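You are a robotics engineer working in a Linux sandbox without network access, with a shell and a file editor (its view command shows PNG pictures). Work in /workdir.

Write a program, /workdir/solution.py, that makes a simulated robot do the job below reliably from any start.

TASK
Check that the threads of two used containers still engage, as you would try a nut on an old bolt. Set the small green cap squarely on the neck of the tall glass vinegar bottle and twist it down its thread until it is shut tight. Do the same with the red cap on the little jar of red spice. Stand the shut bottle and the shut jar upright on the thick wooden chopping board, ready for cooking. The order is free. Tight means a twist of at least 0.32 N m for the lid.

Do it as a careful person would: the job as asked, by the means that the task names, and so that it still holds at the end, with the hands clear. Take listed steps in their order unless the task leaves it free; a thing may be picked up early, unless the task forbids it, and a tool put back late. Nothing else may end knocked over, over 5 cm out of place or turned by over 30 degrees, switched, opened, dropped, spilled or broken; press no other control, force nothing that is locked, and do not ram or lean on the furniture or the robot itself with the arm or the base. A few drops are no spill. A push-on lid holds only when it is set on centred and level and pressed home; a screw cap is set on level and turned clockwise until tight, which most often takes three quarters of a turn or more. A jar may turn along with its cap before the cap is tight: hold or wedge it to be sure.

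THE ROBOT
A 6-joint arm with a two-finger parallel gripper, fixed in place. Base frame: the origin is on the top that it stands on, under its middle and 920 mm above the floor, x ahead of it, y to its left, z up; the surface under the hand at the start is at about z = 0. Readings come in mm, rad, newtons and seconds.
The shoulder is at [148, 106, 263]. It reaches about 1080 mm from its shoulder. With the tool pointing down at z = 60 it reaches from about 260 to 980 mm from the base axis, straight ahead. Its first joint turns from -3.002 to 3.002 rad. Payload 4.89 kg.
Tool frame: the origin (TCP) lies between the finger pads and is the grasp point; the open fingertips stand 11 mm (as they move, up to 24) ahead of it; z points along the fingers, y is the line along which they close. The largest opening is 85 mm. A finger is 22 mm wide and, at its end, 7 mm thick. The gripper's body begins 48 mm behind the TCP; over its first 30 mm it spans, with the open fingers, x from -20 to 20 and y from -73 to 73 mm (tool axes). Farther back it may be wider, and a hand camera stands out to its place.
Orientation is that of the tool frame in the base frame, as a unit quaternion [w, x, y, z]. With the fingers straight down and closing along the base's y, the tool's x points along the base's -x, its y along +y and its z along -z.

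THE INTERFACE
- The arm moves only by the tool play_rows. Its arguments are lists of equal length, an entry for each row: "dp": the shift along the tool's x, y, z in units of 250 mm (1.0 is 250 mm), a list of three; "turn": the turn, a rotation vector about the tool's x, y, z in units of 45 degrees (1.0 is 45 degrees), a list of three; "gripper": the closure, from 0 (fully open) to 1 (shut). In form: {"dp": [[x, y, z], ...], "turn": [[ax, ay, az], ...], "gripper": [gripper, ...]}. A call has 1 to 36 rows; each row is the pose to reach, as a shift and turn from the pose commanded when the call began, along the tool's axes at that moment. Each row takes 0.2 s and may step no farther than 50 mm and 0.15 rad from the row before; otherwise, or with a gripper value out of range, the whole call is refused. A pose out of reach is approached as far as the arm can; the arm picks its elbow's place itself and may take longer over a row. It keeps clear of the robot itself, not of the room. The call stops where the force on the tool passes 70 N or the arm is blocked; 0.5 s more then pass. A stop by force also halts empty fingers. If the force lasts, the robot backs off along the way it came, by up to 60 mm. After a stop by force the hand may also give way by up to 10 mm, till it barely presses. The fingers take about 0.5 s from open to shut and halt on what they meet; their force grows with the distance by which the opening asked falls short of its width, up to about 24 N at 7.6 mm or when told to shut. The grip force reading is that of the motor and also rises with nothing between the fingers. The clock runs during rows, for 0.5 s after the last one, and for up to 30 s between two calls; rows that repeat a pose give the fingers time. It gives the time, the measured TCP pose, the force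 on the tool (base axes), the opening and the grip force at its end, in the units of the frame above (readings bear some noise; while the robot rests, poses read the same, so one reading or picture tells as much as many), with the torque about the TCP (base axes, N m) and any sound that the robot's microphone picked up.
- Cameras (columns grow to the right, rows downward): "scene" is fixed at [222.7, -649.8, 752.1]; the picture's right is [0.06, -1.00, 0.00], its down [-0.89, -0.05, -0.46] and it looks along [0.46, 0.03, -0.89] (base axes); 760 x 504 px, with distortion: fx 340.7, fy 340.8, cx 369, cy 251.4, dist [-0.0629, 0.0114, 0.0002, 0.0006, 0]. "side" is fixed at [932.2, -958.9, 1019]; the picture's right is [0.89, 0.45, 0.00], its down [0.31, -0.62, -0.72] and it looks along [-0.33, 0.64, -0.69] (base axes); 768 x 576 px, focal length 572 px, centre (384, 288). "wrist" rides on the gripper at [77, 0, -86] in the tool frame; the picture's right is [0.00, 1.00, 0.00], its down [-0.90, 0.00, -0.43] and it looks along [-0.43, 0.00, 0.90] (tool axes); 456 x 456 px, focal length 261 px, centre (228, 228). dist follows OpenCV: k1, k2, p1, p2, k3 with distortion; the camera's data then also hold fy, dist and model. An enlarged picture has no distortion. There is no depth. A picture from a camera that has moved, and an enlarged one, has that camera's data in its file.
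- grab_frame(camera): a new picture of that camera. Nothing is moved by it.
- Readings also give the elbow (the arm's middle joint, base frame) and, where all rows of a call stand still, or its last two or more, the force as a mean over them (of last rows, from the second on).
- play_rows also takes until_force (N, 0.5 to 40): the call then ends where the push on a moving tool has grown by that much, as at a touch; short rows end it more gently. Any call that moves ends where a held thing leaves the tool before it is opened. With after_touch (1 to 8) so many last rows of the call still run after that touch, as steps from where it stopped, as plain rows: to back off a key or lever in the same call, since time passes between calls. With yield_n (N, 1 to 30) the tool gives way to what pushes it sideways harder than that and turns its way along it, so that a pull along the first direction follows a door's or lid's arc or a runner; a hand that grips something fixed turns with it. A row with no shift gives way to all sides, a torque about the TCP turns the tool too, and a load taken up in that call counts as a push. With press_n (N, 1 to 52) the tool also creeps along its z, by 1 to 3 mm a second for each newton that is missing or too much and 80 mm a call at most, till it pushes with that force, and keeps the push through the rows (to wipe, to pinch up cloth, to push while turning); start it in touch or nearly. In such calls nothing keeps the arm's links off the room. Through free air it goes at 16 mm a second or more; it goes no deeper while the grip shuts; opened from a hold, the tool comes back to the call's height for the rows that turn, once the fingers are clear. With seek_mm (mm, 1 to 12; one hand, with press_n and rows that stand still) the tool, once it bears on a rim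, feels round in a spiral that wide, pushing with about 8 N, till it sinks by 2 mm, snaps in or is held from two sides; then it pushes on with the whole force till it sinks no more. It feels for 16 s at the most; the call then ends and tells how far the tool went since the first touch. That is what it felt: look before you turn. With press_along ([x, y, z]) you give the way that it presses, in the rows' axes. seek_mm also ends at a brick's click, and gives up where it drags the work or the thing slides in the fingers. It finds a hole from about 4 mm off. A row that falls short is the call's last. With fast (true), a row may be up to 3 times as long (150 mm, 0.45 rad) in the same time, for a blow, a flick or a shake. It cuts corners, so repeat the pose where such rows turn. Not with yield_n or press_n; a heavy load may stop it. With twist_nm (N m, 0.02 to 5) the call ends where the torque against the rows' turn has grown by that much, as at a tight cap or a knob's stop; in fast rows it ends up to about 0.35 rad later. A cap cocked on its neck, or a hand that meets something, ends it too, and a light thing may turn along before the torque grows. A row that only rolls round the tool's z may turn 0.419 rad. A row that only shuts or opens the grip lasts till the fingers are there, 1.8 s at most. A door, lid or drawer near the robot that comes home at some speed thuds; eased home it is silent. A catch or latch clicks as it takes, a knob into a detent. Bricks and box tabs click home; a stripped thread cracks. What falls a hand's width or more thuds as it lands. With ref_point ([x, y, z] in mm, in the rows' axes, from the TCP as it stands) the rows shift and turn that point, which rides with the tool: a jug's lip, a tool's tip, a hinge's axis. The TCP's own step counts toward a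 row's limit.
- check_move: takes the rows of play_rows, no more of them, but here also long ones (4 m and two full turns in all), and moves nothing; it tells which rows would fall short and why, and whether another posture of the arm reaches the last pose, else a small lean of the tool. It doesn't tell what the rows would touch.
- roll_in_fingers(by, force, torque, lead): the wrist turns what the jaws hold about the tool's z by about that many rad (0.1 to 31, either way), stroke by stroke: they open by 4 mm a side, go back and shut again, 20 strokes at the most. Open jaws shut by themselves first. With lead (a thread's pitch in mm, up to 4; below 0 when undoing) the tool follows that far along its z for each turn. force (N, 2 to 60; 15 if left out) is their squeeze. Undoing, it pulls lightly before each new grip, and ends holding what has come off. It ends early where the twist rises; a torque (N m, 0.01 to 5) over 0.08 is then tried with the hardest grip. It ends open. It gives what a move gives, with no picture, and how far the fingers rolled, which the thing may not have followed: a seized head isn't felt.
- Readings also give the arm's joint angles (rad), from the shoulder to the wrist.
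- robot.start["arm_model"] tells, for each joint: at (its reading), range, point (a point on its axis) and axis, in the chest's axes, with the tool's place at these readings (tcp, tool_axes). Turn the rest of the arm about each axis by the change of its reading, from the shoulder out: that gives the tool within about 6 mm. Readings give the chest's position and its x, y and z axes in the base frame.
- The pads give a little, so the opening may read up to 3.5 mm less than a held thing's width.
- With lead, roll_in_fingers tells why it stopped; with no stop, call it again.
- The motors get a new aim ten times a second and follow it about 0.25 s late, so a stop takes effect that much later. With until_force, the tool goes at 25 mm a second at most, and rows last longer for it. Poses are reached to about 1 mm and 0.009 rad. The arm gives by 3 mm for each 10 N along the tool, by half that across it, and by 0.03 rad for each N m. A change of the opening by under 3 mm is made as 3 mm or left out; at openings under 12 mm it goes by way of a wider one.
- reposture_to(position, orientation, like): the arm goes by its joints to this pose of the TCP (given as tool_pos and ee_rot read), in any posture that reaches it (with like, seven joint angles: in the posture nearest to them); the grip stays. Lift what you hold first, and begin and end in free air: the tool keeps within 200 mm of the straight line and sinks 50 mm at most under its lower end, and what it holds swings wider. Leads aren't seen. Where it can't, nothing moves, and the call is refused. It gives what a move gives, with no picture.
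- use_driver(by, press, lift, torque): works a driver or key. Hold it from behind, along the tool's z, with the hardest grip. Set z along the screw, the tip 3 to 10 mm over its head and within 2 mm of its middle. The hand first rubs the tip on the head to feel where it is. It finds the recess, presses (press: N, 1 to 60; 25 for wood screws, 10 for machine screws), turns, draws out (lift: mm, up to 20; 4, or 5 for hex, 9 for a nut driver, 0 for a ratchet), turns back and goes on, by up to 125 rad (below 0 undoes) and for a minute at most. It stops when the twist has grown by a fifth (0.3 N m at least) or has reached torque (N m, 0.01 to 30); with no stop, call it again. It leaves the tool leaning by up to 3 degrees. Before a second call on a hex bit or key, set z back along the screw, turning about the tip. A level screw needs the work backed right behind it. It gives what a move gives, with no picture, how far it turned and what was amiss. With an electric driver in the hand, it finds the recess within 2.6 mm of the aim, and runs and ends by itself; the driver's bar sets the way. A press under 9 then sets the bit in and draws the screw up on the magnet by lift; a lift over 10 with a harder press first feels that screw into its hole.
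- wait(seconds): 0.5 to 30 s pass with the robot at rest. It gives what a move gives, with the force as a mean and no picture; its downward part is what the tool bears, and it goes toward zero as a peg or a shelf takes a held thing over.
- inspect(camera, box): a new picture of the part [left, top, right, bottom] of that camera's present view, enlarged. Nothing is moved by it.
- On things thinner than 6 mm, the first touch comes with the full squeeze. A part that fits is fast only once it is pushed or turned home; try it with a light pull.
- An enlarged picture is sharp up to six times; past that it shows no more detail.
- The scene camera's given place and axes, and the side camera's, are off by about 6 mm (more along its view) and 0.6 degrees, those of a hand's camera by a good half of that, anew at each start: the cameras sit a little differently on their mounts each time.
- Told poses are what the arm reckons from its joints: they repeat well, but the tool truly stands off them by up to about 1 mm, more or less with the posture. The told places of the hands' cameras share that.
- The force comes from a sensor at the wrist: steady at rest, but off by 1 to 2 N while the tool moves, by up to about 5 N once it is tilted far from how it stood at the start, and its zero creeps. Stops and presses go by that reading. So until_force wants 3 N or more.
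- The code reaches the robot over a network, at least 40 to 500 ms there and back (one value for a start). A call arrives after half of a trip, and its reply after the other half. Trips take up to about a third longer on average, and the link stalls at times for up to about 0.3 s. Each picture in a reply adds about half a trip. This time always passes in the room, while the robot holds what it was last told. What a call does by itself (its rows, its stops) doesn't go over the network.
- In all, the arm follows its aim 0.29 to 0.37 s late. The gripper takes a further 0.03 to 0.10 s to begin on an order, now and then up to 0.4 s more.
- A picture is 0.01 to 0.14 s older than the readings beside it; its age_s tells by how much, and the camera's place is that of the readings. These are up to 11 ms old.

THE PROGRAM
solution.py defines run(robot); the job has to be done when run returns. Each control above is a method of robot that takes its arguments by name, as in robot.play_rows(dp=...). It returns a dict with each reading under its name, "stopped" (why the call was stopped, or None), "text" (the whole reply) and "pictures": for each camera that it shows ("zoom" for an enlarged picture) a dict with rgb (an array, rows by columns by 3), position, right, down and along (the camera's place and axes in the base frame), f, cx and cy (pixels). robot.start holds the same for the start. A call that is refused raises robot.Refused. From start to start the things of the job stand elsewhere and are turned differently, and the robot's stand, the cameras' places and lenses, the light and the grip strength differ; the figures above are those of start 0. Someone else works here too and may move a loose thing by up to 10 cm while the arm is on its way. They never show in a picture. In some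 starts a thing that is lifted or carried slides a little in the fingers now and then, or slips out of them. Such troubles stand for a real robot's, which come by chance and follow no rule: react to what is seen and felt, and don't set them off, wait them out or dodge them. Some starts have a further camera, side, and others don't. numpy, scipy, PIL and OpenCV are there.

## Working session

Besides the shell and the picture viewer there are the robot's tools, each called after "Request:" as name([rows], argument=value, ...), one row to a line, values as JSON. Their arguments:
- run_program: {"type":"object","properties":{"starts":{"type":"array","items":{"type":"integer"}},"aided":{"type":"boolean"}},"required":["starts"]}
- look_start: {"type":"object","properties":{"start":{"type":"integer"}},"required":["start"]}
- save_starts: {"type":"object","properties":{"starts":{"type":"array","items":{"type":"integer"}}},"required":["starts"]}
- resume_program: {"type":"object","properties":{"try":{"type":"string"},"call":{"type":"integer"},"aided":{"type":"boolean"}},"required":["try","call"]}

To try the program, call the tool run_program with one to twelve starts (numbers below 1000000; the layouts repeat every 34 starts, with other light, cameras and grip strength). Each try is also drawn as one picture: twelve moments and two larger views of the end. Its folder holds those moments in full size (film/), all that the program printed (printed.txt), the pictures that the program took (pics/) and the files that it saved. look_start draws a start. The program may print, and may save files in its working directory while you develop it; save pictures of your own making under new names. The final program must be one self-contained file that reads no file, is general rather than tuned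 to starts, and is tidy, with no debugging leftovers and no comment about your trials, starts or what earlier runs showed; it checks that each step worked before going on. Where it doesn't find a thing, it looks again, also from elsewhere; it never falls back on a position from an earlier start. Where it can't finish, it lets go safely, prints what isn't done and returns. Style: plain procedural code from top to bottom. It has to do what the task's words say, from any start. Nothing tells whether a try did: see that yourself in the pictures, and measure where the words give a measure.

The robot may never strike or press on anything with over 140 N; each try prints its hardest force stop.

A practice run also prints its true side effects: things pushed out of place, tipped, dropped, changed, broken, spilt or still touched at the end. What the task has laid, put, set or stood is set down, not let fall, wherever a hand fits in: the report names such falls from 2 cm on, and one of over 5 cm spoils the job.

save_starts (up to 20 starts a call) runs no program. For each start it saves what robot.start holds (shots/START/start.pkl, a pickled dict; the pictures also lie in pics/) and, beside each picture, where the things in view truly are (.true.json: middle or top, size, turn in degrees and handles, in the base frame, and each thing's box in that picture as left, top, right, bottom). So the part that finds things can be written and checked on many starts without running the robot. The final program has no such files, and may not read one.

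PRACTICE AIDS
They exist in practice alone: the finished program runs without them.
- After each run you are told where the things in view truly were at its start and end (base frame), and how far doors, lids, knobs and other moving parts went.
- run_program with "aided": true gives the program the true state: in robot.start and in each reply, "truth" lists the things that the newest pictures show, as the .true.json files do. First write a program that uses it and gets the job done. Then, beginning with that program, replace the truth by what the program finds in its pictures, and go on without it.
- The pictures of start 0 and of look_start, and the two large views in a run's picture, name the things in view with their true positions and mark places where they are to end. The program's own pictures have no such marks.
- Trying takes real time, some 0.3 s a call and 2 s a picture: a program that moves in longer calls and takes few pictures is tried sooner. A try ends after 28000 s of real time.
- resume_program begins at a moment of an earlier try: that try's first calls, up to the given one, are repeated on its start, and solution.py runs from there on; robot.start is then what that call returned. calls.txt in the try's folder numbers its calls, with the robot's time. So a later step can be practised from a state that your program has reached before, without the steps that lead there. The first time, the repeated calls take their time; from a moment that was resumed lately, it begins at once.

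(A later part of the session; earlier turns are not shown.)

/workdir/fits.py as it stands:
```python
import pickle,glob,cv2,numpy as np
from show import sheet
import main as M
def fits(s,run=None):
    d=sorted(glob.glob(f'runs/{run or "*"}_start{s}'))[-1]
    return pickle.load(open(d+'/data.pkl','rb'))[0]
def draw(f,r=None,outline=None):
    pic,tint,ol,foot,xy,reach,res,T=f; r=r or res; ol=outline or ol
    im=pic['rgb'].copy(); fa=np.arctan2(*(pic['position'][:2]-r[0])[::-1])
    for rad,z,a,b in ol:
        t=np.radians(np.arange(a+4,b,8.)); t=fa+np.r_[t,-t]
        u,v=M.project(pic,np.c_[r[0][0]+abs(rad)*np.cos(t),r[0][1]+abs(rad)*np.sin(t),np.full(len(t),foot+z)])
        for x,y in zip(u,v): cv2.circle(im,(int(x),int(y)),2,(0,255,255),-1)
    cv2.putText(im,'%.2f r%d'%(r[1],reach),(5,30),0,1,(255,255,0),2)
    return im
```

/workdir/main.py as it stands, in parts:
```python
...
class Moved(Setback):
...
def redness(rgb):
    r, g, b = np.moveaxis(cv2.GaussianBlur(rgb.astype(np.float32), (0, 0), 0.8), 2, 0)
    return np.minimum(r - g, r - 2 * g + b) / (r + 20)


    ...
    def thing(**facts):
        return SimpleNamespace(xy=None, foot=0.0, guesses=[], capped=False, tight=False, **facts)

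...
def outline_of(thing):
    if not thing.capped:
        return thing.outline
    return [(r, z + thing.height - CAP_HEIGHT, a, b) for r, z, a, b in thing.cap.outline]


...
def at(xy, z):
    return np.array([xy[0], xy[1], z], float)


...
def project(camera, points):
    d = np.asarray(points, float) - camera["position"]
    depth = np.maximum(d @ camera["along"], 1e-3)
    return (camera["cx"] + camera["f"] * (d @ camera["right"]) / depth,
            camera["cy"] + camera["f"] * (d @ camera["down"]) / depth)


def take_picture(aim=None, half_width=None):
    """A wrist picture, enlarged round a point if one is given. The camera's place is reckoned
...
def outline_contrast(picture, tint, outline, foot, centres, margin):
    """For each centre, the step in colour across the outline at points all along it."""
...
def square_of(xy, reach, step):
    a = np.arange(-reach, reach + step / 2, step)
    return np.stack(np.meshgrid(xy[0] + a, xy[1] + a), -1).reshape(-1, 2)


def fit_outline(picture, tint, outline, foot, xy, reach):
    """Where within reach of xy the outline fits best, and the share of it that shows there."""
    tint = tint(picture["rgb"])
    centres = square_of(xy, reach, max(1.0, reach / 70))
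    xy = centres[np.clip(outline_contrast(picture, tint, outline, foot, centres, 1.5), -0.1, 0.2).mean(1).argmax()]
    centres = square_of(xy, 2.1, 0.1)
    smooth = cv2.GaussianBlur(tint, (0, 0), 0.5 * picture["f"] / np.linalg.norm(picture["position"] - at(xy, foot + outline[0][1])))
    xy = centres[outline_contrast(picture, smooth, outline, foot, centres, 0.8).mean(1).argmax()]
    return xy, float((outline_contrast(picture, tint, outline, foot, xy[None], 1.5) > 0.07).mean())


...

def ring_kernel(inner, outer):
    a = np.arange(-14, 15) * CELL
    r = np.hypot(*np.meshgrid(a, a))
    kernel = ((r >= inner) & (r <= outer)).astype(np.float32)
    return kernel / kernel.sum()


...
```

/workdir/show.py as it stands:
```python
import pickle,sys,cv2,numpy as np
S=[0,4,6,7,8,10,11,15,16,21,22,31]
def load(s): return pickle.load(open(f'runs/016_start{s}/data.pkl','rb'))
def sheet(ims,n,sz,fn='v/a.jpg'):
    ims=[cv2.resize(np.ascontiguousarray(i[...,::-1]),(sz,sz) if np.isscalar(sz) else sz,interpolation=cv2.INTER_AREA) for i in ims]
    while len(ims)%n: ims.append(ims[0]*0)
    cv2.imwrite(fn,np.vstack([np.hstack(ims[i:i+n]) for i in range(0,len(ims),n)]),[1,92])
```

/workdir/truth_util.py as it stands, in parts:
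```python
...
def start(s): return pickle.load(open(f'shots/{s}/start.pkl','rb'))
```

```bash
cd /workdir; sed -n 796,890p main.py; ls runs/018_start3 runs/019_start4; cat t9.py | head -40
```

```text
    twists = []
    for _ in range(45):
        force = np.array(arm.reply["ft_force"]) - idle_force
        bearing = force[2] > PALM_PUSH - 6
        shift = at(inward * np.clip((WEDGE_PUSH + force[:2] @ inward) / 6, -1, 1) * bearing,
                   -np.clip((PALM_PUSH - force[2]) / 3.2, -3, 6))
        if not move(arm.p + shift, yaw=arm.yaw - 0.08 * bearing, turn=0.04, step=3):
            break
        if bearing:
            twists.append(arm.reply["moment"][2] - idle_twist)
        high = np.flatnonzero(np.array(twists) > TIGHT)
        vessel.tight = len(high) >= 3 and high[-1] - high[0] >= (8 if vessel.wedged else 2)
        if vessel.tight or arm.yaw < yaw - 2.5:
            break
    move(arm.p + [0, 0, 40], step=8)
    adopt_measured()
    if not vessel.tight:
        raise Setback(f"the cap of the {vessel.name} is not tight yet")


def stand_on_board(vessel):
    along = lane(vessel)
    take(vessel, room.board.angle - np.pi / 2)
    carry(by_board(along, vessel.radius + 12))
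    table_z = arm.p[2]
    go(arm.p + [0, 0, BOARD_TOP + HOVER], step=12)
    if not move(at(by_board(along, -vessel.radius - 22), arm.p[2]), step=5, until_force=5):
        raise Setback(f"the {vessel.name} met something over the board")
    touch_down(HOVER + 5)
    if arm.p[2] < table_z + BOARD_TOP - 15:
        raise Setback(f"the {vessel.name} is not on the board")
    vessel.foot = BOARD_TOP
    release()
    locate(vessel)


def let_go():
    """Free the hand: glass is stood down where it is, a cap is laid on a free spot."""
    thing = arm.held
    if thing and arm.reply["finger_gap"] < thing.width - 8 or thing and "left the tool" in arm.reply["text"]:
        arm.held = None
        set_gap(thing.width + 22)
    elif thing and thing.height > CAP_HEIGHT:
        feel([0, 0, -BOARD_TOP - 2 * HOVER])
        release()
    elif thing:
        rise()
        survey()
        thing.xy = thing.xy if thing.xy is not None else arm.p[:2]
        spot = free_spots(thing, 400)[0]
        thing.xy, thing.foot = spot, 0.0
        travel(at(spot, thing.grip_z + 15), best_yaw(thing)[0])
        touch_down(25)
        release()
    rise()


def is_done(vessel):
    return vessel.tight and vessel.xy is not None and vessel.foot == BOARD_TOP


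def run(robot):
    arm.robot, arm.reply, arm.held = robot, robot.start, None
    arm.closure, arm.surveys, arm.camera_place = 0.0, 0, np.array(CAMERA_PLACE)
    adopt_measured()
    describe_things()

    lost = True
    for vessel in (room.jar, room.bottle):
        for _ in range(ATTEMPTS):
            try:
                if lost:
                    let_go()
                    survey()
                    study_board()
                    lost = False
                if not is_done(vessel):
                    make_room(vessel)
                    if not vessel.capped:
                        put_cap_on(vessel)
                    if not vessel.tight:
                        tighten(vessel)
                    stand_on_board(vessel)
                break
            except (Setback, robot.Refused) as trouble:
                print(f"Trying again: {trouble}")
                lost = arm.held is not None or not isinstance(trouble, Moved)
    let_go()
    for vessel in (room.jar, room.bottle):
        print(f"The {vessel.name} is {'shut and on the board' if is_done(vessel) else 'NOT done'}.")
runs/018_start3:
calls.txt
data.pkl
film
film.png
log.txt
pics
printed.txt
solution.py

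runs/019_start4:
calls.txt
data.pkl
film
film.png
log.txt
pics
printed.txt
solution.py
from show import *
import main as m
from main import *
np.set_printoptions(precision=1,suppress=True,linewidth=200)
arm.held=None
ims=[]
for s in S:
    D=load(s); pics=[p for p,T in D['survey']]; T=D['close'][-1][2]
    describe_things(); it=iter(pics); arm.surveys=0; arm.p=np.array([0,0,500.]); arm.pitch=0
    m.go=m.set_gap=m.travel=lambda *a,**k:None; m.SURVEY=m.SURVEY[:6]; m.take_picture=lambda *a:next(it)
    survey(); f0=room.board.front.copy(); m.take_picture=lambda *a:pics[0]; study_board()
    c=np.array(T['chopping board']['centre'][:2])+[0,214.5]
    print(s,f0-c,room.board.front-c,'%.3f'%room.board.angle,len(room.clutter),[(t.xy-T[n]['centre'][:2],len(t.guesses)) for t,n in zip(room.things,['red','green','spice jar','vinegar bottle'])],'margin %.0f'%bottle_margin(),lane(room.jar))
    o=mosaic(pics,0)[0].astype(np.uint8); o[room.bare>0,1]=150; o[room.bare>45,2]=150
    for xy,_,_ in room.clutter: o[cell_of(xy)]=(0,0,255)
    for sp in free_spots(room.bottle,600)[:1]: cv2.circle(o,cell_of(sp)[::-1],11,(255,255,0),1)
    ims.append(o)
sheet(ims,4,(420,350),'v/b.jpg')
```

```bash
cd /workdir; cat > t10.py <<'E'
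import pickle,glob,numpy as np
from scipy.spatial.transform import Rotation as R
np.set_printoptions(precision=2,suppress=True,linewidth=200)
for s in range(0,40,3):
    d=pickle.load(open(f'shots/{s}/start.pkl','rb')); w=d['pictures']['wrist']; q=d['ee_rot']; A=R.from_quat([*q[1:],q[0]]).as_matrix()
    print(s,A.T@(np.array(w['position'])-d['tool_pos']),A.T@w['along'],A.T@w['right'],w['f'],w['cx'],w['rgb'].shape,w.get('dist'),list(d['pictures']))
E
python t10.py; ./lg 3 'centre_on|fit_out|SETB' | head -20
```

```text
0 [ 77.    -1.07 -84.8 ] [-0.43  0.    0.9 ] [-0.  1. -0.] 260.6 228.0 (456, 456, 3) None ['scene', 'wrist', 'side']
3 [ 76.17  -1.08 -85.15] [-0.43 -0.    0.9 ] [-0.  1.  0.] 260.6 228.0 (456, 456, 3) None ['scene', 'wrist', 'side']
6 [ 77.5  -1.  -85.2] [-0.43  0.    0.9 ] [0. 1. 0.] 260.6 228.0 (456, 456, 3) None ['scene', 'wrist', 'side']
9 [ 77.5   0.9 -85. ] [-0.43 -0.    0.9 ] [0. 1. 0.] 260.6 228.0 (456, 456, 3) None ['scene', 'wrist', 'side']
12 [ 76.1   0.8 -85.1] [-0.43 -0.    0.9 ] [-0.  1.  0.] 260.6 228.0 (456, 456, 3) None ['scene', 'wrist', 'side']
15 [ 75.9    0.02 -85.1 ] [-0.43 -0.    0.9 ] [-0.  1.  0.] 260.6 228.0 (456, 456, 3) None ['scene', 'wrist', 'side']
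18 [ 76.13  -0.8  -85.25] [-0.43  0.    0.9 ] [ 0.  1. -0.] 260.6 228.0 (456, 456, 3) None ['scene', 'wrist', 'side']
21 [ 76.63  -1.   -85.15] [-0.43 -0.    0.9 ] [-0.  1. -0.] 260.6 228.0 (456, 456, 3) None ['scene', 'wrist', 'side']
24 [ 77.5   1.5 -84.9] [-0.43 -0.    0.9 ] [-0.  1.  0.] 260.6 228.0 (456, 456, 3) None ['scene', 'wrist', 'side']
27 [ 76.07  -1.11 -84.94] [-0.43  0.    0.9 ] [ 0.  1. -0.] 260.6 228.0 (456, 456, 3) None ['scene', 'wrist', 'side']
30 [ 76.6   1.  -85.3] [-0.43  0.    0.9 ] [-0.  1. -0.] 260.6 228.0 (456, 456, 3) None ['scene', 'wrist', 'side']
33 [ 76.7  -0.6 -85.1] [-0.43 -0.    0.9 ] [-0.  1.  0.] 260.6 228.0 (456, 456, 3) None ['scene', 'wrist', 'side']
36 [ 77.77   0.84 -84.94] [-0.43 -0.    0.9 ] [-0.  1.  0.] 260.6 228.0 (456, 456, 3) None ['scene', 'wrist', 'side']
39 [ 77.5   1.2 -84.9] [-0.43  0.    0.9 ] [ 0.  1. -0.] 260.6 228.0 (456, 456, 3) None ['scene', 'wrist', 'side']
 64 31 fit_outline reach 16 share 0.55 shift [0.5 -0.7]
 72 34 hover_over SETBACK Moved the red cap has been moved
 72 34 centre_on SETBACK Moved the red cap has been moved
 72 34 put_cap_on SETBACK Moved the red cap has been moved
 103 48 fit_outline reach 16 share 0.55 shift [0.3 -0.9]
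 107 51 hover_over SETBACK Moved the red cap has been moved
 107 51 centre_on SETBACK Moved the red cap has been moved
 107 51 put_cap_on SETBACK Moved the red cap has been moved
 128 65 fit_outline reach 16 share 0.53 shift [0.9 -1.3]
 132 68 hover_over SETBACK Moved the red cap has been moved
 132 68 centre_on SETBACK Moved the red cap has been moved
 132 68 put_cap_on SETBACK Moved the red cap has been moved
 152 82 fit_outline reach 16 share 0.57 shift [0.1 -0.9]
 156 85 hover_over SETBACK Moved the red cap has been moved
 156 85 centre_on SETBACK Moved the red cap has been moved
 156 85 put_cap_on SETBACK Moved the red cap has been moved
 176 99 fit_outline reach 16 share 0.60 shift [0. -0.9]
 180 102 hover_over SETBACK Moved the red cap has been moved
 180 102 centre_on SETBACK Moved the red cap has been moved
 180 102 put_cap_on SETBACK Moved the red cap has been moved
```

```bash
cd /workdir; grep -v 'fit_outline' runs/018_start10/log.txt | sed -E 's/array//g; s/ +/ /g' | cut -c1-230 | head -24; echo; sed -n 40,75p runs/018_start10/calls.txt | cut -c1-200; for s in 4 9 11 22; do echo S$s; grep -E '!!' runs/018_start$s/log.txt | grep -i 'left' | cut -c1-200; done
```

```text
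 29 15 survey red c [531. -48.] +1 | green [780. -48.] +0 | spice [618. 102.] e[ 1. -1.] +0 | vineg [1068. 9.] e[1. 3.] +3
 35 17 study_board [ 429. -196.5] 0.000 clutter 102 true [422.0, -410.0, 20.0]
 69 30 centre_on red c [529.8 -50.2] e[-0.2 -0.2] cam [80.1 -1.1]
 87 37 close_on red cap gap 38.8 f 23.7 p [529.1 -49.7 25.2] true [530.0, -50.0, 9.0] t0
 88 38 seat_in_fingers [-80.8 1. ] true [530.0, -50.0, 9.0] t0
 113 47 hover_over SETBACK Moved the spice jar has been moved
 113 47 centre_on SETBACK Moved the spice jar has been moved
 124 52 hover_over SETBACK Moved the spice jar has been moved
 124 52 centre_on SETBACK Moved the spice jar has been moved
 136 57 hover_over SETBACK Moved the spice jar has been moved
 136 57 centre_on SETBACK Moved the spice jar has been moved
 146 62 hover_over SETBACK Moved the spice jar has been moved
 146 62 centre_on SETBACK Moved the spice jar has been moved
 146 62 put_cap_on SETBACK Setback the red cap does not go onto the neck
 181 76 survey red c [529.8 -50.2] e[-266.2 -161.2] +1 | green [783. -48.] e[3. 2.] +0 | spice [615. 102.] e[-2. -1.] +0 | vineg [ 357. -237.] e[-710. -243.] +0
 193 79 feel True [529.5 -49.4 22.9] F [-0.1, 0.1, 1.2]
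 225 97 survey red c [543. -45.] e[-2. 2.] +1 | green [780. -48.] e[0. 2.] +0 | spice [615. 99.] e[-2. -4.] +0 | vineg [1065. 6.] e[-2. 0.] +4
 230 99 study_board [ 429. -194.5] 0.000 clutter 99 true [422.0, -410.0, 20.0]
 257 112 centre_on red c [545. -47.3] e[ 0. -0.3] cam [80. -1.1]
 268 119 close_on red cap gap 38.8 f 23.6 p [544.6 -47.4 25.4] true [545.0, -47.0, 9.0] t0
 269 120 seat_in_fingers [-80.5 1. ] true [545.0, -47.0, 9.0] t0
 290 129 hover_over SETBACK Moved the spice jar has been moved
 290 129 centre_on SETBACK Moved the spice jar has been moved
 300 134 hover_over SETBACK Moved the spice jar has been moved

40 60.7 s play_rows
41 62.7 s play_rows
42 62.8 s inspect
43 64.9 s play_rows
44 65.0 s inspect
45 66.7 s play_rows
46 67.9 s play_rows
47 68.0 s inspect
48 70.1 s play_rows
49 70.2 s inspect
50 71.9 s play_rows
51 73.1 s play_rows
52 73.2 s inspect
53 75.4 s play_rows
54 75.5 s inspect
55 77.2 s play_rows
56 78.4 s play_rows
57 78.5 s inspect
58 80.7 s play_rows
59 80.8 s inspect
60 82.5 s play_rows
61 83.7 s play_rows
62 83.8 s inspect
63 87.3 s play_rows
64 87.4 s grab_frame
65 90.5 s play_rows
66 90.6 s grab_frame
67 93.1 s play_rows
68 93.2 s grab_frame
69 95.5 s play_rows
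70 95.6 s grab_frame
71 97.8 s play_rows
72 98.0 s grab_frame
73 100.0 s play_rows
74 100.2 s grab_frame
75 102.4 s play_rows
S4
S9
S11
S22
```

```bash
cd /workdir; grep -n -E 'close_on vin' -B6 -A9 runs/018_start10/log.txt | sed -E 's/array//g; s/ +/ /g' | cut -c1-220 | head -24; for s in 4 9 11 22; do echo S$s; grep -E 'slipped' runs/018_start$s/log.txt | cut -c1-120 | sort -u -k2,2 ; done; grep -h '!!' runs/018_start{4,9,11,22}/log.txt | cut -c1-250 | head
```

```text
212-1592 661 survey red c [531.7 -46.8] e[-290.3 -106.8] +1 | green [780. -48.] e[0. 2.] +0 | spice [615. 99.] e[-2. -4.] +0 | vineg [ 585. -273.] e[-482. -279.] +3
213-1616 664 feel True [530.1 -50.2 22.7] F [-0.1, -0.5, 2.1]
214-1666 683 survey red c [528. -48.] e[-1. 2.] +1 | green [777. -48.] e[-3. 2.] +0 | spice [612. 102.] e[-5. -1.] +0 | vineg [1062. 9.] e[-5. 3.] +2
215-1676 686 study_board [ 429. -193.9] 0.002 clutter 102 true [422.0, -410.0, 20.0]
216-1677 686 route [([850., 70.])]
217-1694 693 fit_outline reach 20 share 0.87 shift [-0.4 -0.4]
218:1703 696 close_on vinegar bottle gap 26.0 f 24.4 p [1066. 5.6 210.2] true [1067.0, 6.0, 117.0] t0 cap [780.0, -50.0, 9.0] t0 turned 290
219-1703 696 route [([850., 70.])]
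220-1726 701 feel True [845.1 70.3 215.5] F [0.8, -2.1, 1.7]
221-1764 703 fetch true [789.0, 61.0, 33.0] t90 cap [780.0, -50.0, 9.0] t0 turned 272 t=987
222-1976 717 centre_on green [780. -50.5] e[-0. -0.5] cam [79.6 -2.1]
223-2022 724 close_on green cap gap 31.2 f 24.0 p [780. -50.4 26. ] true [780.0, -50.0, 9.0] t0
224-2029 725 fit_outline reach 12 share 0.65 shift [0.8 0.3]
225-2029 725 seat_in_fingers [-79.8 1.2] true [780.0, -50.0, 9.0] t0
226-2077 729 fit_outline reach 30 share 0.33 shift [-1.7 -1.7]
227-2090 731 fit_outline reach 125 share 0.57 shift [-55.4 8.1]
S4
3206 788 move SETBACK Setback the green cap slipped out of the fingers
S9
 969 161 move SETBACK Setback the green cap slipped out of the fingers
S11
S22
 587 196 move SETBACK Setback the green cap slipped out of the fingers
 181 73 move SETBACK Setback the spice jar slipped out of the fingers
3206    !! 788 time_s: 1147.5 | tool_pos: [830.1, -42.5, 348.6] | ee_rot: [0.033, -0.028, 0.999, 0.0] | ft_force: [-0.7, 0.6, 1.1] | moment: [-0.08, -0.11, 0.01] | finger_gap: 0.0 | grip_force: 29.1 | joint angles: [-0.236, 0.635, 0.0, 0.99, 1.688, 1
 969    !! 161 time_s: 279.8 | tool_pos: [780.0, -50.2, 189.5] | ee_rot: [0.004, -0.024, 1.0, 0.0] | ft_force: [0.1, -0.4, -0.9] | moment: [0.05, 0.01, -0.01] | finger_gap: 0.0 | grip_force: 19.6 | joint angles: [-0.257, 0.644, 0.0, 1.382, 2.035, 1.5
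 181    !! 73 time_s: 124.5 | tool_pos: [671.6, -171.3, 76.4] | ee_rot: [0.004, -0.003, 1.0, 0.0] | ft_force: [0.9, 0.3, 0.1] | moment: [-0.03, 0.12, -0.01] | finger_gap: 0.0 | grip_force: 18.5 | joint angles: [-0.487, 0.635, 0.0, 1.756, 2.398, 1.567
 587    !! 196 time_s: 321.5 | tool_pos: [672.3, -156.7, 373.4] | ee_rot: [0.003, -0.479, 0.878, 0.0] | ft_force: [0.1, 0.2, -0.7] | moment: [-0.01, 0.02, -0.01] | finger_gap: 0.0 | grip_force: 18.7 | joint angles: [-0.466, 0.305, 0.0, 1.4, 1.71, 1.5
```

```bash
cd /workdir; cat > t11.py <<'E'
import pickle,glob,numpy as np,cv2
out=[]
for d in sorted(glob.glob('runs/01[78]_start*')):
    s=int(d.split('start')[1]); F=pickle.load(open(d+'/data.pkl','rb'))[0]
    seen={}
    for f in F:
        pic,tint,ol,foot,xy,reach,res,T=f
        if reach==12: continue
        z=ol[0][1]; r=ol[0][0]
        kind={(19.7,0):'red cap',(15.8,0):'green cap',(15.0,68.5):'jar',(15.9,213):'bottle',(19.7,86):'jar+',(15.8,219):'bottle+'}[(r,z)]
        name={'jar':'spice jar','jar+':'red cap','bottle':'vinegar bottle','bottle+':'green cap'}.get(kind,kind)
        if name not in T: tr=None
        else: tr=np.array(T[name]['centre'][:2]); 
        key=(kind,reach,tuple(np.round(pic['position']/25)),tuple(np.round(xy/20)))
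        if key in seen: continue
        seen[key]=1
        out.append(dict(s=s,kind=kind,pic=pic,tint=tint,ol=ol,foot=foot,xy=xy,reach=reach,res=res,true=tr,T=T.get(name)))
pickle.dump(out,open('fitset.pkl','wb'))
import collections
print(len(out),collections.Counter((o['kind'],o['reach']) for o in out))
for k in ['red cap','green cap','jar','jar+','bottle','bottle+']:
    O=[o for o in out if o['kind']==k]
    pos=[o for o in O if o['true'] is not None and np.linalg.norm(o['true']-o['res'][0])<14]
    neg=[o for o in O if not any(o is p for p in pos)]
    print(k,'pos',len(pos),np.round(sorted(o['res'][1] for o in pos)[:10],2),'neg',len(neg),np.round(sorted(o['res'][1] for o in neg)[-8:],2))
E
python t11.py; ls -la fitset.pkl
```

```text
358 Counter({('green cap', 16): 57, ('bottle', 30): 45, ('red cap', 16): 42, ('bottle', 16): 30, ('green cap', 30): 26, ('jar+', 16): 21, ('red cap', 30): 19, ('jar', 16): 19, ('bottle', 20): 18, ('jar+', 30): 15, ('jar', 30): 12, ('bottle+', 16): 12, ('bottle', 125): 11, ('bottle+', 30): 9, ('jar+', 14): 4, ('bottle+', 14): 4, ('green cap', 125): 4, ('red cap', 14): 2, ('jar', 14): 2, ('green cap', 14): 2, ('bottle', 14): 2, ('jar', 125): 1, ('jar+', 125): 1})
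red cap pos 63 [0.55 0.88 0.9  0.95 0.95 0.95 0.95 0.98 1.   1.  ] neg 0 []
green cap pos 89 [0.55 0.55 0.55 0.57 0.57 0.6  0.62 1.   1.   1.  ] neg 0 []
jar pos 34 [0.65 0.75 0.75 0.78 0.78 0.78 0.8  0.8  0.82 0.82] neg 0 []
jar+ pos 41 [0.65 0.65 0.68 0.68 0.7  0.72 0.75 0.78 0.85 0.88] neg 0 []
bottle pos 94 [0.43 0.7  0.76 0.83 0.85 0.87 0.87 0.89 0.89 0.89] neg 12 [0.33 0.33 0.39 0.48 0.57 0.57 0.59 0.67]
bottle+ pos 25 [0.88 0.98 1.   1.   1.   1.   1.   1.   1.   1.  ] neg 0 []
-rw-r--r-- 1 agent agent 223575763 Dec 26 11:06 fitset.pkl
```

```bash
cd /workdir; cat > t12.py <<'E'
import pickle,numpy as np,cv2,sys
from fits import draw
from show import sheet
O=pickle.load(open('fitset.pkl','rb'))
def pick(k,n,reach=None):
    L=[o for o in O if o['kind']==k and o['true'] is not None and np.linalg.norm(o['true']-o['res'][0])<14 and (reach is None or o['reach']==reach)]
    return sorted(L,key=lambda o:o['res'][1])[:n]
ims=[]
for o in pick('red cap',1)+pick('green cap',2)+pick('jar',3)+pick('jar',2,30)+pick('jar+',2)+pick('bottle',2):
    im=draw((o['pic'],o['tint'],o['ol'],o['foot'],o['xy'],o['reach'],o['res'],None)); cv2.putText(im,'s%d'%o['s'],(5,60),0,1,(255,255,0),2); ims.append(im)
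sheet(ims,4,400)
E
python t12.py
```

```text
(no output)
```

View /workdir/v/a.jpg

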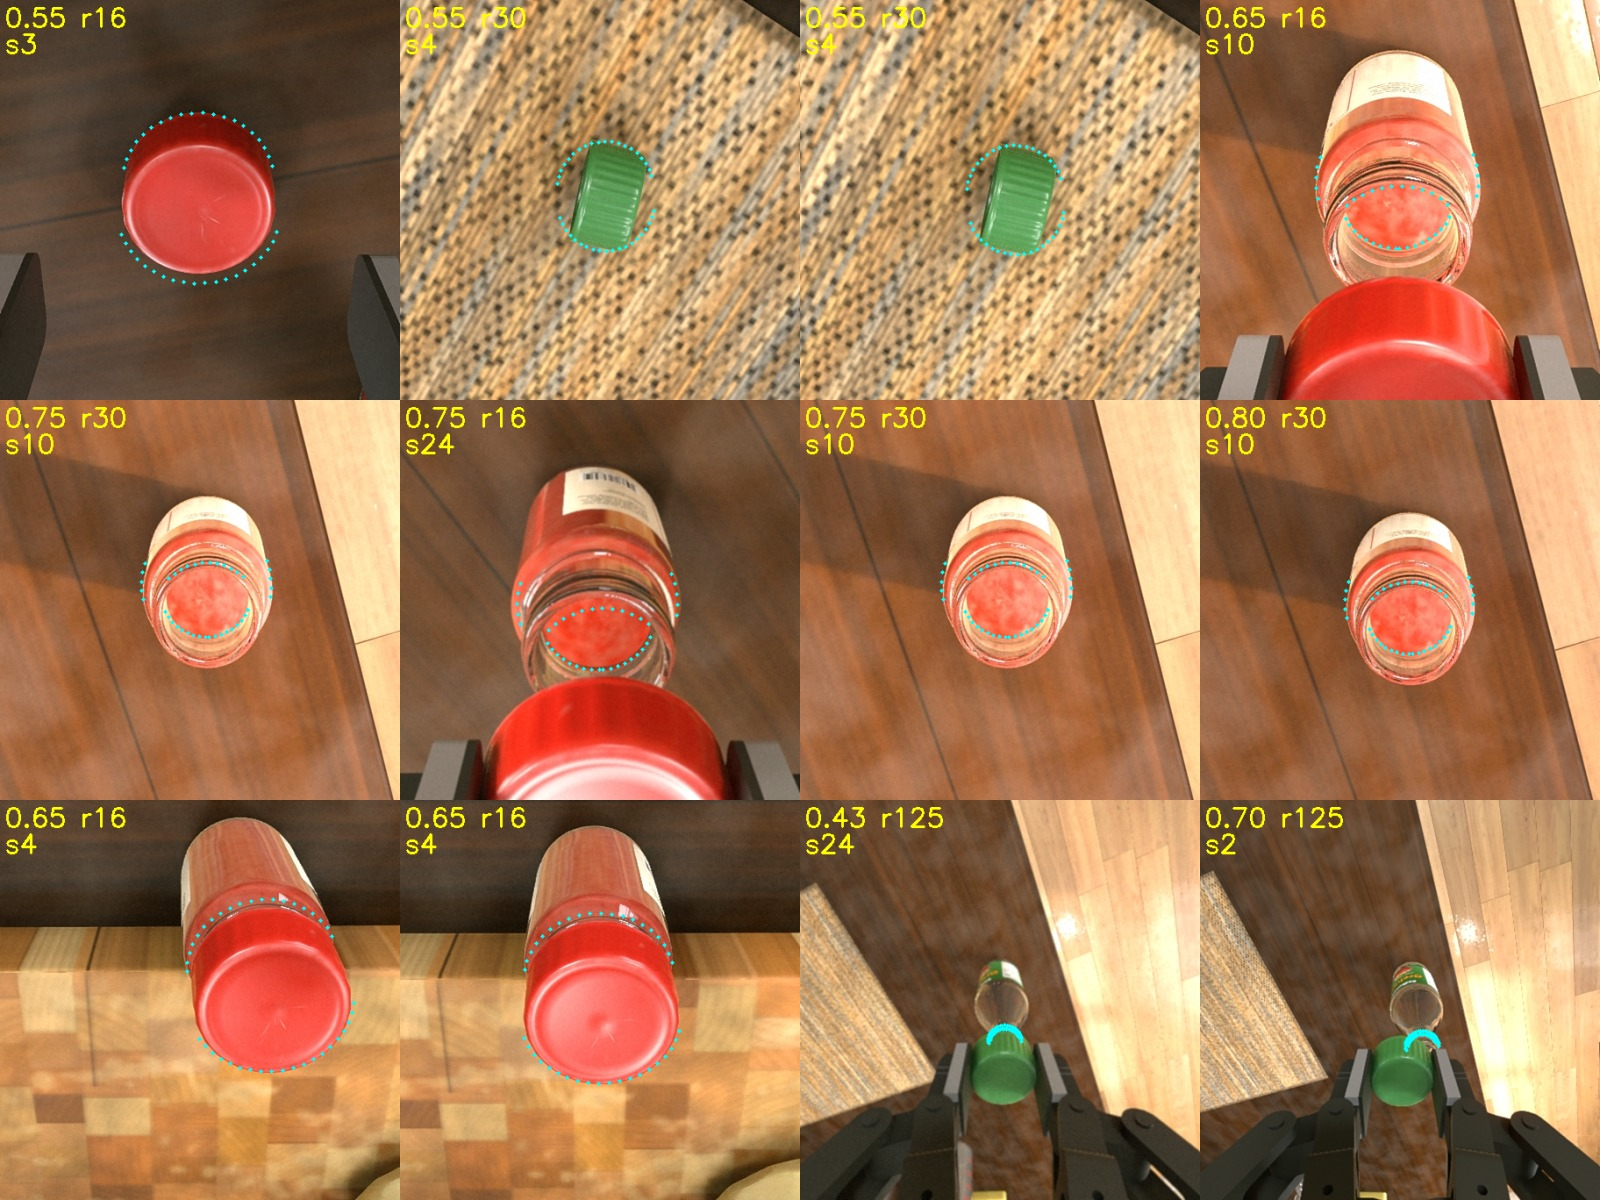

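```bash
cd /workdir; cp main.py main_v1.py; python - <<'E'
s=open('main.py').read()
a=s.index('def fit_outline'); b=s.index('def ring_kernel')
s=s[:a]+'''def mid_height(outline):
    return np.mean([arc[1] for arc in outline])


def fit_outline(picture, tint, outline, foot, xy, reach):
    """Where within reach of xy the outline fits best, and the share of it that shows there.
    Its size may vary a little, since the camera sits nearer or farther than it is told to."""
    tint, middle = tint(picture["rgb"]), mid_height(outline)
    distance = np.linalg.norm(picture["position"] - at(xy, foot + middle))

    def best(image, centres, shifts, margin, bounds):
        sized = [[(r * size, middle + (z - middle) * size, first, last) for r, z, first, last in outline]
                 for size in 1 + shifts / distance]
        scores = np.array([np.clip(outline_contrast(picture, image, arcs, foot, centres, margin), *bounds).mean(1) for arcs in sized])
        size, centre = np.unravel_index(scores.argmax(), scores.shape)
        return centres[centre], sized[size]

    xy, _ = best(tint, square_of(xy, reach, max(1.0, reach / 70)), np.array([-9, 0, 9]), 1.5, (-0.1, 0.2))
    smooth = cv2.GaussianBlur(tint, (0, 0), 0.5 * picture["f"] / distance)
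    xy, arcs = best(smooth, square_of(xy, 2.1, 0.1), np.arange(-16, 17, 2), 0.8, (-1, 1))
    return xy, float((outline_contrast(picture, tint, arcs, foot, xy[None], 1.5) > 0.07).mean())


def sight(thing, reach):
    """Look for a thing within reach of where it is thought to be. Returns its place or None."""
    outline = outline_of(thing)
    picture = take_picture(at(thing.xy, thing.foot + mid_height(outline)), reach + 28)
    xy, share = fit_outline(picture, thing.tint, outline, thing.foot, thing.xy, reach)
    return xy if share > 0.7 else None


'''+s[b:]
open('main.py','w').write(s)
E
cat > t13.py <<'E'
import pickle,numpy as np,cv2,sys,time
import main as M
np.set_printoptions(precision=2,suppress=True,linewidth=200)
O=pickle.load(open('fitset.pkl','rb'))
O=[o for o in O if o['true'] is not None and np.linalg.norm(o['true']-o['res'][0])<14 and o['T']['tilt']<5]
def ev(kind,ol=None,show=True):
    R=[]
    for o in O:
        if o['kind']!=kind or o['reach']>30: continue
        xy,sh=M.fit_outline(o['pic'],getattr(M,o['tint']),ol or o['ol'],o['foot'],o['res'][0],8)
        p=o['pic']; d=np.linalg.norm(p['position']-M.at(xy,o['foot']+o['ol'][0][1]))
        fa=p['along'][:2]/np.linalg.norm(p['along'][:2]); e=xy-o['true']
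        R.append((o['s'],sh,d,e@fa,e@p['right'][:2],p['along'][2]))
    return np.array(R)
if __name__=='__main__':
  for k in ['red cap','green cap','jar','jar+','bottle','bottle+']:
    t=time.time(); R=ev(k); near=(R[:,2]<215)&(R[:,5]<-.85)
    print(k,np.sort(R[:,1])[:8],'%.2fs'%((time.time()-t)/len(R)))
    print('   ',' '.join('%d:%.1f'%(s,R[near&(R[:,0]==s),3].mean()) for s in np.unique(R[near,0])))
E
python t13.py
```

```text
red cap [0.88 0.88 0.88 0.9  0.9  0.93 0.93 0.93] 0.13s
    0:-2.2 1:2.1 2:-0.2 3:-2.3 4:-1.0 9:-0.8 10:0.2 11:-2.0 15:-0.7 22:-4.2 24:1.8 31:-0.8
green cap [1. 1. 1. 1. 1. 1. 1. 1.] 0.11s
    0:0.2 1:-0.7 2:-0.2 3:-2.3 4:-2.1 9:-1.6 10:-0.8 11:1.2 15:-0.5 22:-0.6 24:2.0 31:-4.0
jar [0.6  0.7  0.8  0.82 0.82 0.82 0.85 0.85] 0.13s
    0:2.5 1:3.3 2:2.9 4:2.3 9:4.0 10:1.9 11:5.2 15:2.4 22:2.7 24:5.0 31:3.0
jar+ [0.75 0.85 0.88 0.9  0.9  0.93 0.93 0.95] 0.12s
    0:-1.3 1:-3.0 2:-3.1 4:-3.2 9:-4.5 11:-2.9 15:-2.1 22:-3.0 24:-2.8 31:-3.9
bottle [0.85 0.87 0.87 0.89 0.91 0.91 0.91 0.93] 0.13s
    0:0.6 1:0.9 2:0.9 4:0.9 9:0.3 11:1.1 15:0.6 22:0.6 24:2.6 31:0.5
bottle+ [1. 1. 1. 1. 1. 1. 1. 1.] 0.13s
    0:-0.1 1:-2.6 2:-2.3 9:-2.3 22:-1.6 24:-1.4 31:-2.1
```

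```bash
cd /workdir; cat > t14.py <<'E'
from t13 import *
from show import sheet
J=[o for o in O if o['kind']=='jar' and o['reach']<=30]
ims=[]
for o in J:
    if o['s'] in (2,4,10,24) and o['reach']==16:
        p=o['pic']; im=p['rgb'].copy(); t=M.redness(p['rgb']); tt=np.dstack([np.clip(t*400,0,255).astype(np.uint8)]*3)
        for i in (im,tt):
          for r,z in ((15,68.5),(16,100),(21.5,60)):
            a=np.radians(np.arange(0,360,10.)); u,v=M.project(p,np.c_[o['true'][0]+r*np.cos(a),o['true'][1]+r*np.sin(a),np.full(36,z)])
            for x,y in zip(u,v): cv2.circle(i,(int(x),int(y)),2,(0,255,255) if z<70 else (0,255,0),-1)
        h=im.shape[0]; c=lambda i:i[h//8:h*7//8,h//8:h*7//8]
        if not ims or o['s']!=last: ims+= [c(im),c(tt)]
        last=o['s']
sheet(ims,4,450)
E
python t14.py
```

```text
(no output)
```

View /workdir/v/a.jpg

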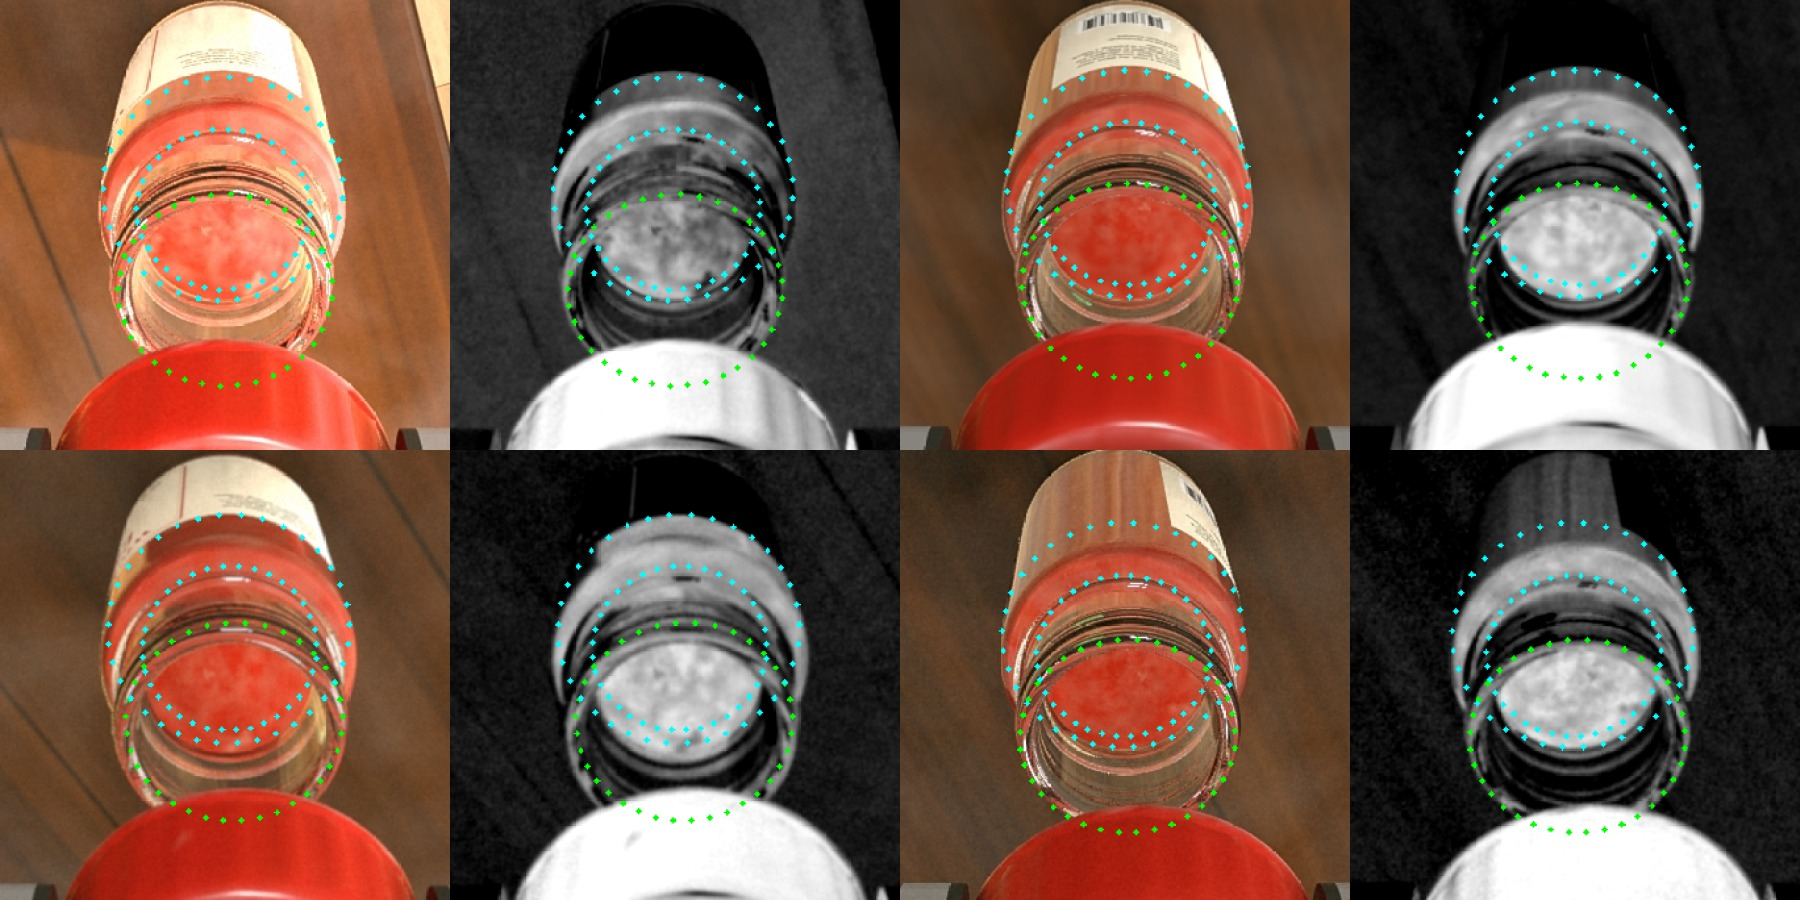

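```bash
cd /workdir; cat > t15.py <<'E'
from t13 import *
J=[o for o in O if o['kind']=='jar' and o['reach']<=16]
D=[]
for o in J:
    p=o['pic']; fa=p['along'][:2]/np.linalg.norm(p['along'][:2]); D.append((p,M.redness(p['rgb']),o['res'][0]-3.1*fa))
for name,(a,b),rs,zs in (('far',(115,180),np.arange(13,22,.3),np.arange(58,82,1.)),('near',(0,55),np.arange(11,18,.3),np.arange(90,108,1.)),('side',(60,108),np.arange(20,24,.3),np.arange(56,82,1.)),('rim',(112,180),np.arange(12,19,.3),np.arange(66,100,1.))):
    S=np.array([[np.mean([np.clip(M.outline_contrast(p,t,[(r,z,a,b)],0,xy[None],0.8),-.3,.3).mean() for p,t,xy in D]) for z in zs] for r in rs])
    i,j=np.unravel_index(S.argmax(),S.shape); print(name,rs[i],zs[j],S.max(),[(zs[k],round(rs[S[:,k].argmax()],1),round(S[:,k].max(),3)) for k in range(0,len(zs),4)])
E
python t15.py | sed 's/np.float64//g; s/np.float32//g; s/[()]//g'
```

```text
far 14.500000000000004 76.0 0.233093 [58.0, 21.7, 0.078, 62.0, 20.8, 0.113, 66.0, 19.0, 0.135, 70.0, 16.9, 0.183, 74.0, 15.4, 0.231, 78.0, 13.6, 0.223]
near 17.000000000000014 104.0 0.19677421 [90.0, 11.6, 0.131, 94.0, 11.9, 0.136, 98.0, 14.9, 0.157, 102.0, 16.4, 0.188, 106.0, 17.6, 0.196]
side 21.200000000000003 73.0 0.24347028 [56.0, 22.7, 0.112, 60.0, 22.1, 0.138, 64.0, 21.8, 0.172, 68.0, 21.5, 0.217, 72.0, 21.2, 0.241, 76.0, 20.9, 0.229, 80.0, 20.6, 0.172]
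rim 14.400000000000006 76.0 0.23563302 [66.0, 18.9, 0.133, 70.0, 16.8, 0.169, 74.0, 15.3, 0.231, 78.0, 13.8, 0.23, 82.0, 12.6, 0.203, 86.0, 12.0, 0.139, 90.0, 13.2, 0.036, 94.0, 18.9, 0.025, 98.0, 18.0, 0.028]
```

```bash
cd /workdir; cat > t16.py <<'E'
from t13 import *
for k,ol in (('jar',[(14.6,75.5,115,180),(16.2,101.5,0,52),(21.2,73,60,108)]),('jar',[(14.6,75.5,115,180),(16.8,103.5,0,52),(21.2,73,60,108)]),('jar+',[(19.3,103.3,92,180)]),('jar+',[(19.3,103.3,92,180),(21.4,73,48,72)])):
    R=ev(k,ol); near=(R[:,2]<235)&(R[:,5]<-.85)
    print(k,np.sort(R[near,1])[:6],np.sort(R[~near,1])[:6])
    print('   ',' '.join('%d:%s/%s'%(s,R[near&(R[:,0]==s),3][:2].round(1),R[near&(R[:,0]==s),4][:2].round(1)) for s in np.unique(R[near,0])))
# negatives: every outline on the pictures of other things
OL={'red cap':None,'green cap':None,'jar':[(14.6,75.5,115,180),(16.8,103.5,0,52),(21.2,73,60,108)],'jar+':[(19.3,103.3,92,180),(21.4,73,48,72)],'bottle':None,'bottle+':None}
for k in OL:
    if OL[k] is None: OL[k]=[o for o in O if o['kind']==k][0]['ol']
for k in OL:
    tint=M.redness if k[0] in 'rj' else M.greenness; res={}
    for k2 in OL:
        if k2==k: continue
        L=[o for o in O if o['kind']==k2 and o['reach']>=30][::3][:6]
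        res[k2]=round(max(M.fit_outline(o['pic'],tint,OL[k],o['foot'],o['res'][0],60)[1] for o in L),2)
    print(k,res)
E
python t16.py
```

```text
jar [0.7  0.8  0.82 0.82 0.88 0.88] [0.78 0.78 0.82 0.82 0.85 0.88]
    0:[-0.1 -0.8]/[-0.1  0.3] 1:[0.2 0.8]/[-0.4  0.1] 2:[-0.2  0.1]/[ 0.  -0.2] 4:[-0.5 -0.5]/[ 0.1 -0.3] 9:[0.6 0.5]/[ 0.3 -0. ] 10:[-1.2]/[-0.6] 11:[1.4 2.2]/[1.1 0.8] 15:[-1.2  0.1]/[ 0.4 -1.2] 22:[-0.3 -0.1]/[ 0.8 -0.3] 24:[3.1 1.9]/[-0.1 -0.6] 31:[1.3 0. ]/[0.3 0.1]
jar [0.7  0.8  0.82 0.82 0.88 0.88] [0.75 0.78 0.82 0.82 0.82 0.88]
    0:[-0.1 -0.8]/[-0.1  0.3] 1:[-0.   0.4]/[-0.4  0.1] 2:[-0.2  0.1]/[ 0.  -0.2] 4:[-0.6 -0.6]/[ 0.1 -0.3] 9:[0.5 0.4]/[0.3 0.1] 10:[-1.3]/[-0.6] 11:[1.3 2.2]/[1.1 0.8] 15:[-1.2  0.1]/[ 0.4 -1.2] 22:[-0.3 -0.2]/[ 0.8 -0.4] 24:[1.5 1.9]/[-0.2 -0.6] 31:[ 1.3 -0. ]/[0.3 0.2]
jar+ [0.91 1.   1.   1.   1.   1.  ] [0.95 1.   1.   1.   1.   1.  ]
    0:[-2.9 -2.4]/[-0.8  0.4] 1:[-3.3 -2.7]/[ 0.4 -0.2] 2:[-1.3 -3.9]/[-0.4 -0.3] 4:[-2.9 -3.5]/[ 0.5 -0.8] 9:[-4.4 -5.2]/[-0.  -0.8] 11:[-3.  -3.3]/[1.1 0.3] 15:[-0.9 -1.9]/[0.6 0.5] 22:[-1.9 -1.6]/[0.7 0.5] 24:[-1.1 -3. ]/[-2.1 -0.4] 31:[-4.4 -3.7]/[ 0.3 -0.2]
jar+ [0.89 0.96 0.96 1.   1.   1.  ] [0.96 1.   1.   1.   1.   1.  ]
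    0:[-3.1 -2.5]/[-0.8  0.4] 1:[-3.7 -3. ]/[ 0.4 -0.2] 2:[-2.9 -4. ]/[ 0.3 -0.3] 4:[-3.  -3.9]/[ 0.5 -0.9] 9:[-4.6 -5.3]/[ 0.1 -0.8] 11:[-2.8 -3.4]/[1.2 0.3] 15:[-1.7 -3.2]/[0.6 0.4] 22:[-3.  -2.6]/[1.2 1.2] 24:[-3.1 -3.4]/[-0.9 -0.5] 31:[-4.7 -3.9]/[ 0.4 -0.2]
red cap {'green cap': 0.25, 'jar': 0.9, 'jar+': 1.0, 'bottle': 0.72, 'bottle+': 0.45}
green cap {'red cap': 0.17, 'jar': 0.17, 'jar+': 0.17, 'bottle': 0.38, 'bottle+': 0.33}
jar {'red cap': 0.62, 'green cap': 0.23, 'jar+': 0.7, 'bottle': 0.65, 'bottle+': 0.55}
jar+ {'red cap': 0.57, 'green cap': 0.32, 'jar': 1.0, 'bottle': 0.71, 'bottle+': 0.75}
bottle {'red cap': 0.15, 'green cap': 0.22, 'jar': 0.3, 'jar+': 0.26, 'bottle+': 0.72}
bottle+ {'red cap': 0.17, 'green cap': 0.23, 'jar': 0.23, 'jar+': 0.2, 'bottle': 0.62}
```

```bash
cd /workdir; cat > t17.py <<'E'
from t13 import *
ol=[(14.6,75.5,115,180),(16.2,101.5,0,52),(21.2,73,60,108)]
for o in O:
    if o['kind']=='jar' and o['reach']<=30:
        xy,sh=M.fit_outline(o['pic'],M.redness,ol,0,o['res'][0],8)
        if sh<0.85:
            t=M.redness(o['pic']['rgb']); print(o['s'],o['reach'],sh)
            for a in ol: print('   ',(100*M.outline_contrast(o['pic'],t,[a],0,xy[None],1.5)[0]).astype(int))
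E
python t17.py
```

```text
10 30 0.775
    [36 45 28 23 25 31 35 34 42 34 27 16 -3 10 22 31]
    [21 14 13 14 18 20 17 19  9  8  6  3]
    [ 35  32  32  26  27  22   0  -6  -3   0  -4 -12]
10 16 0.7
    [ 46  36  28  26  23  14  17  18  32  46  35   8 -16  -4  14  15]
    [11  8 19 16 27 21  1 11  4  8  0  0]
    [ 33  31  23  21  23  20  -5  -6   0   0   1 -10]
10 30 0.775
    [37 41 30 28 33 34 39 35 38 31 29 20  1 12 24 32]
    [17 13 11 11 16 15 19 15  4  0  8  4]
    [35 32 31 26 29 25  7  2  4  6  4 -1]
15 30 0.825
    [56 41 36 41 42 39 37 37 46 42 51 55 51 51 50 38]
    [17 11  9 15 12 10  0  0  0  2  5 12]
    [35 41 46 35 25 17 34 36 38 35 25 19]
2 16 0.8
    [47 47 43 37 25 16 21 20 47 51 45 33  7  5 16 21]
    [13 13 19 21 26 33  6  7  8 -1 -3  3]
    [41 42 39 39 39 17 36 35 37 40 28  0]
22 30 0.825
    [50 39 42 46 48 52 51 54 51 54 38 45 50 50 52 58]
    [  3 -11  -1  10  14   9   1   7  13   1  -4   0]
    [49 50 42 43 36 23 40 43 42 43 44 39]
22 16 0.825
    [ 42  47  35  35  47   2  -9 -11  36  47  37  30  19  18  -2  -9]
    [ 8 23 27 29 31 36  9  3  9 17 30 38]
    [47 47 39 43 42 21 46 47 38 38 29  2]
4 16 0.825
    [49 41 30 22 29 25 15  3 53 55 44 42 28 20 13  9]
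    [12 14 25 22 29 41 12  8  9  3 14 15]
    [ 38  41  35  36  36  14  45  41  36 169 155 121]
```

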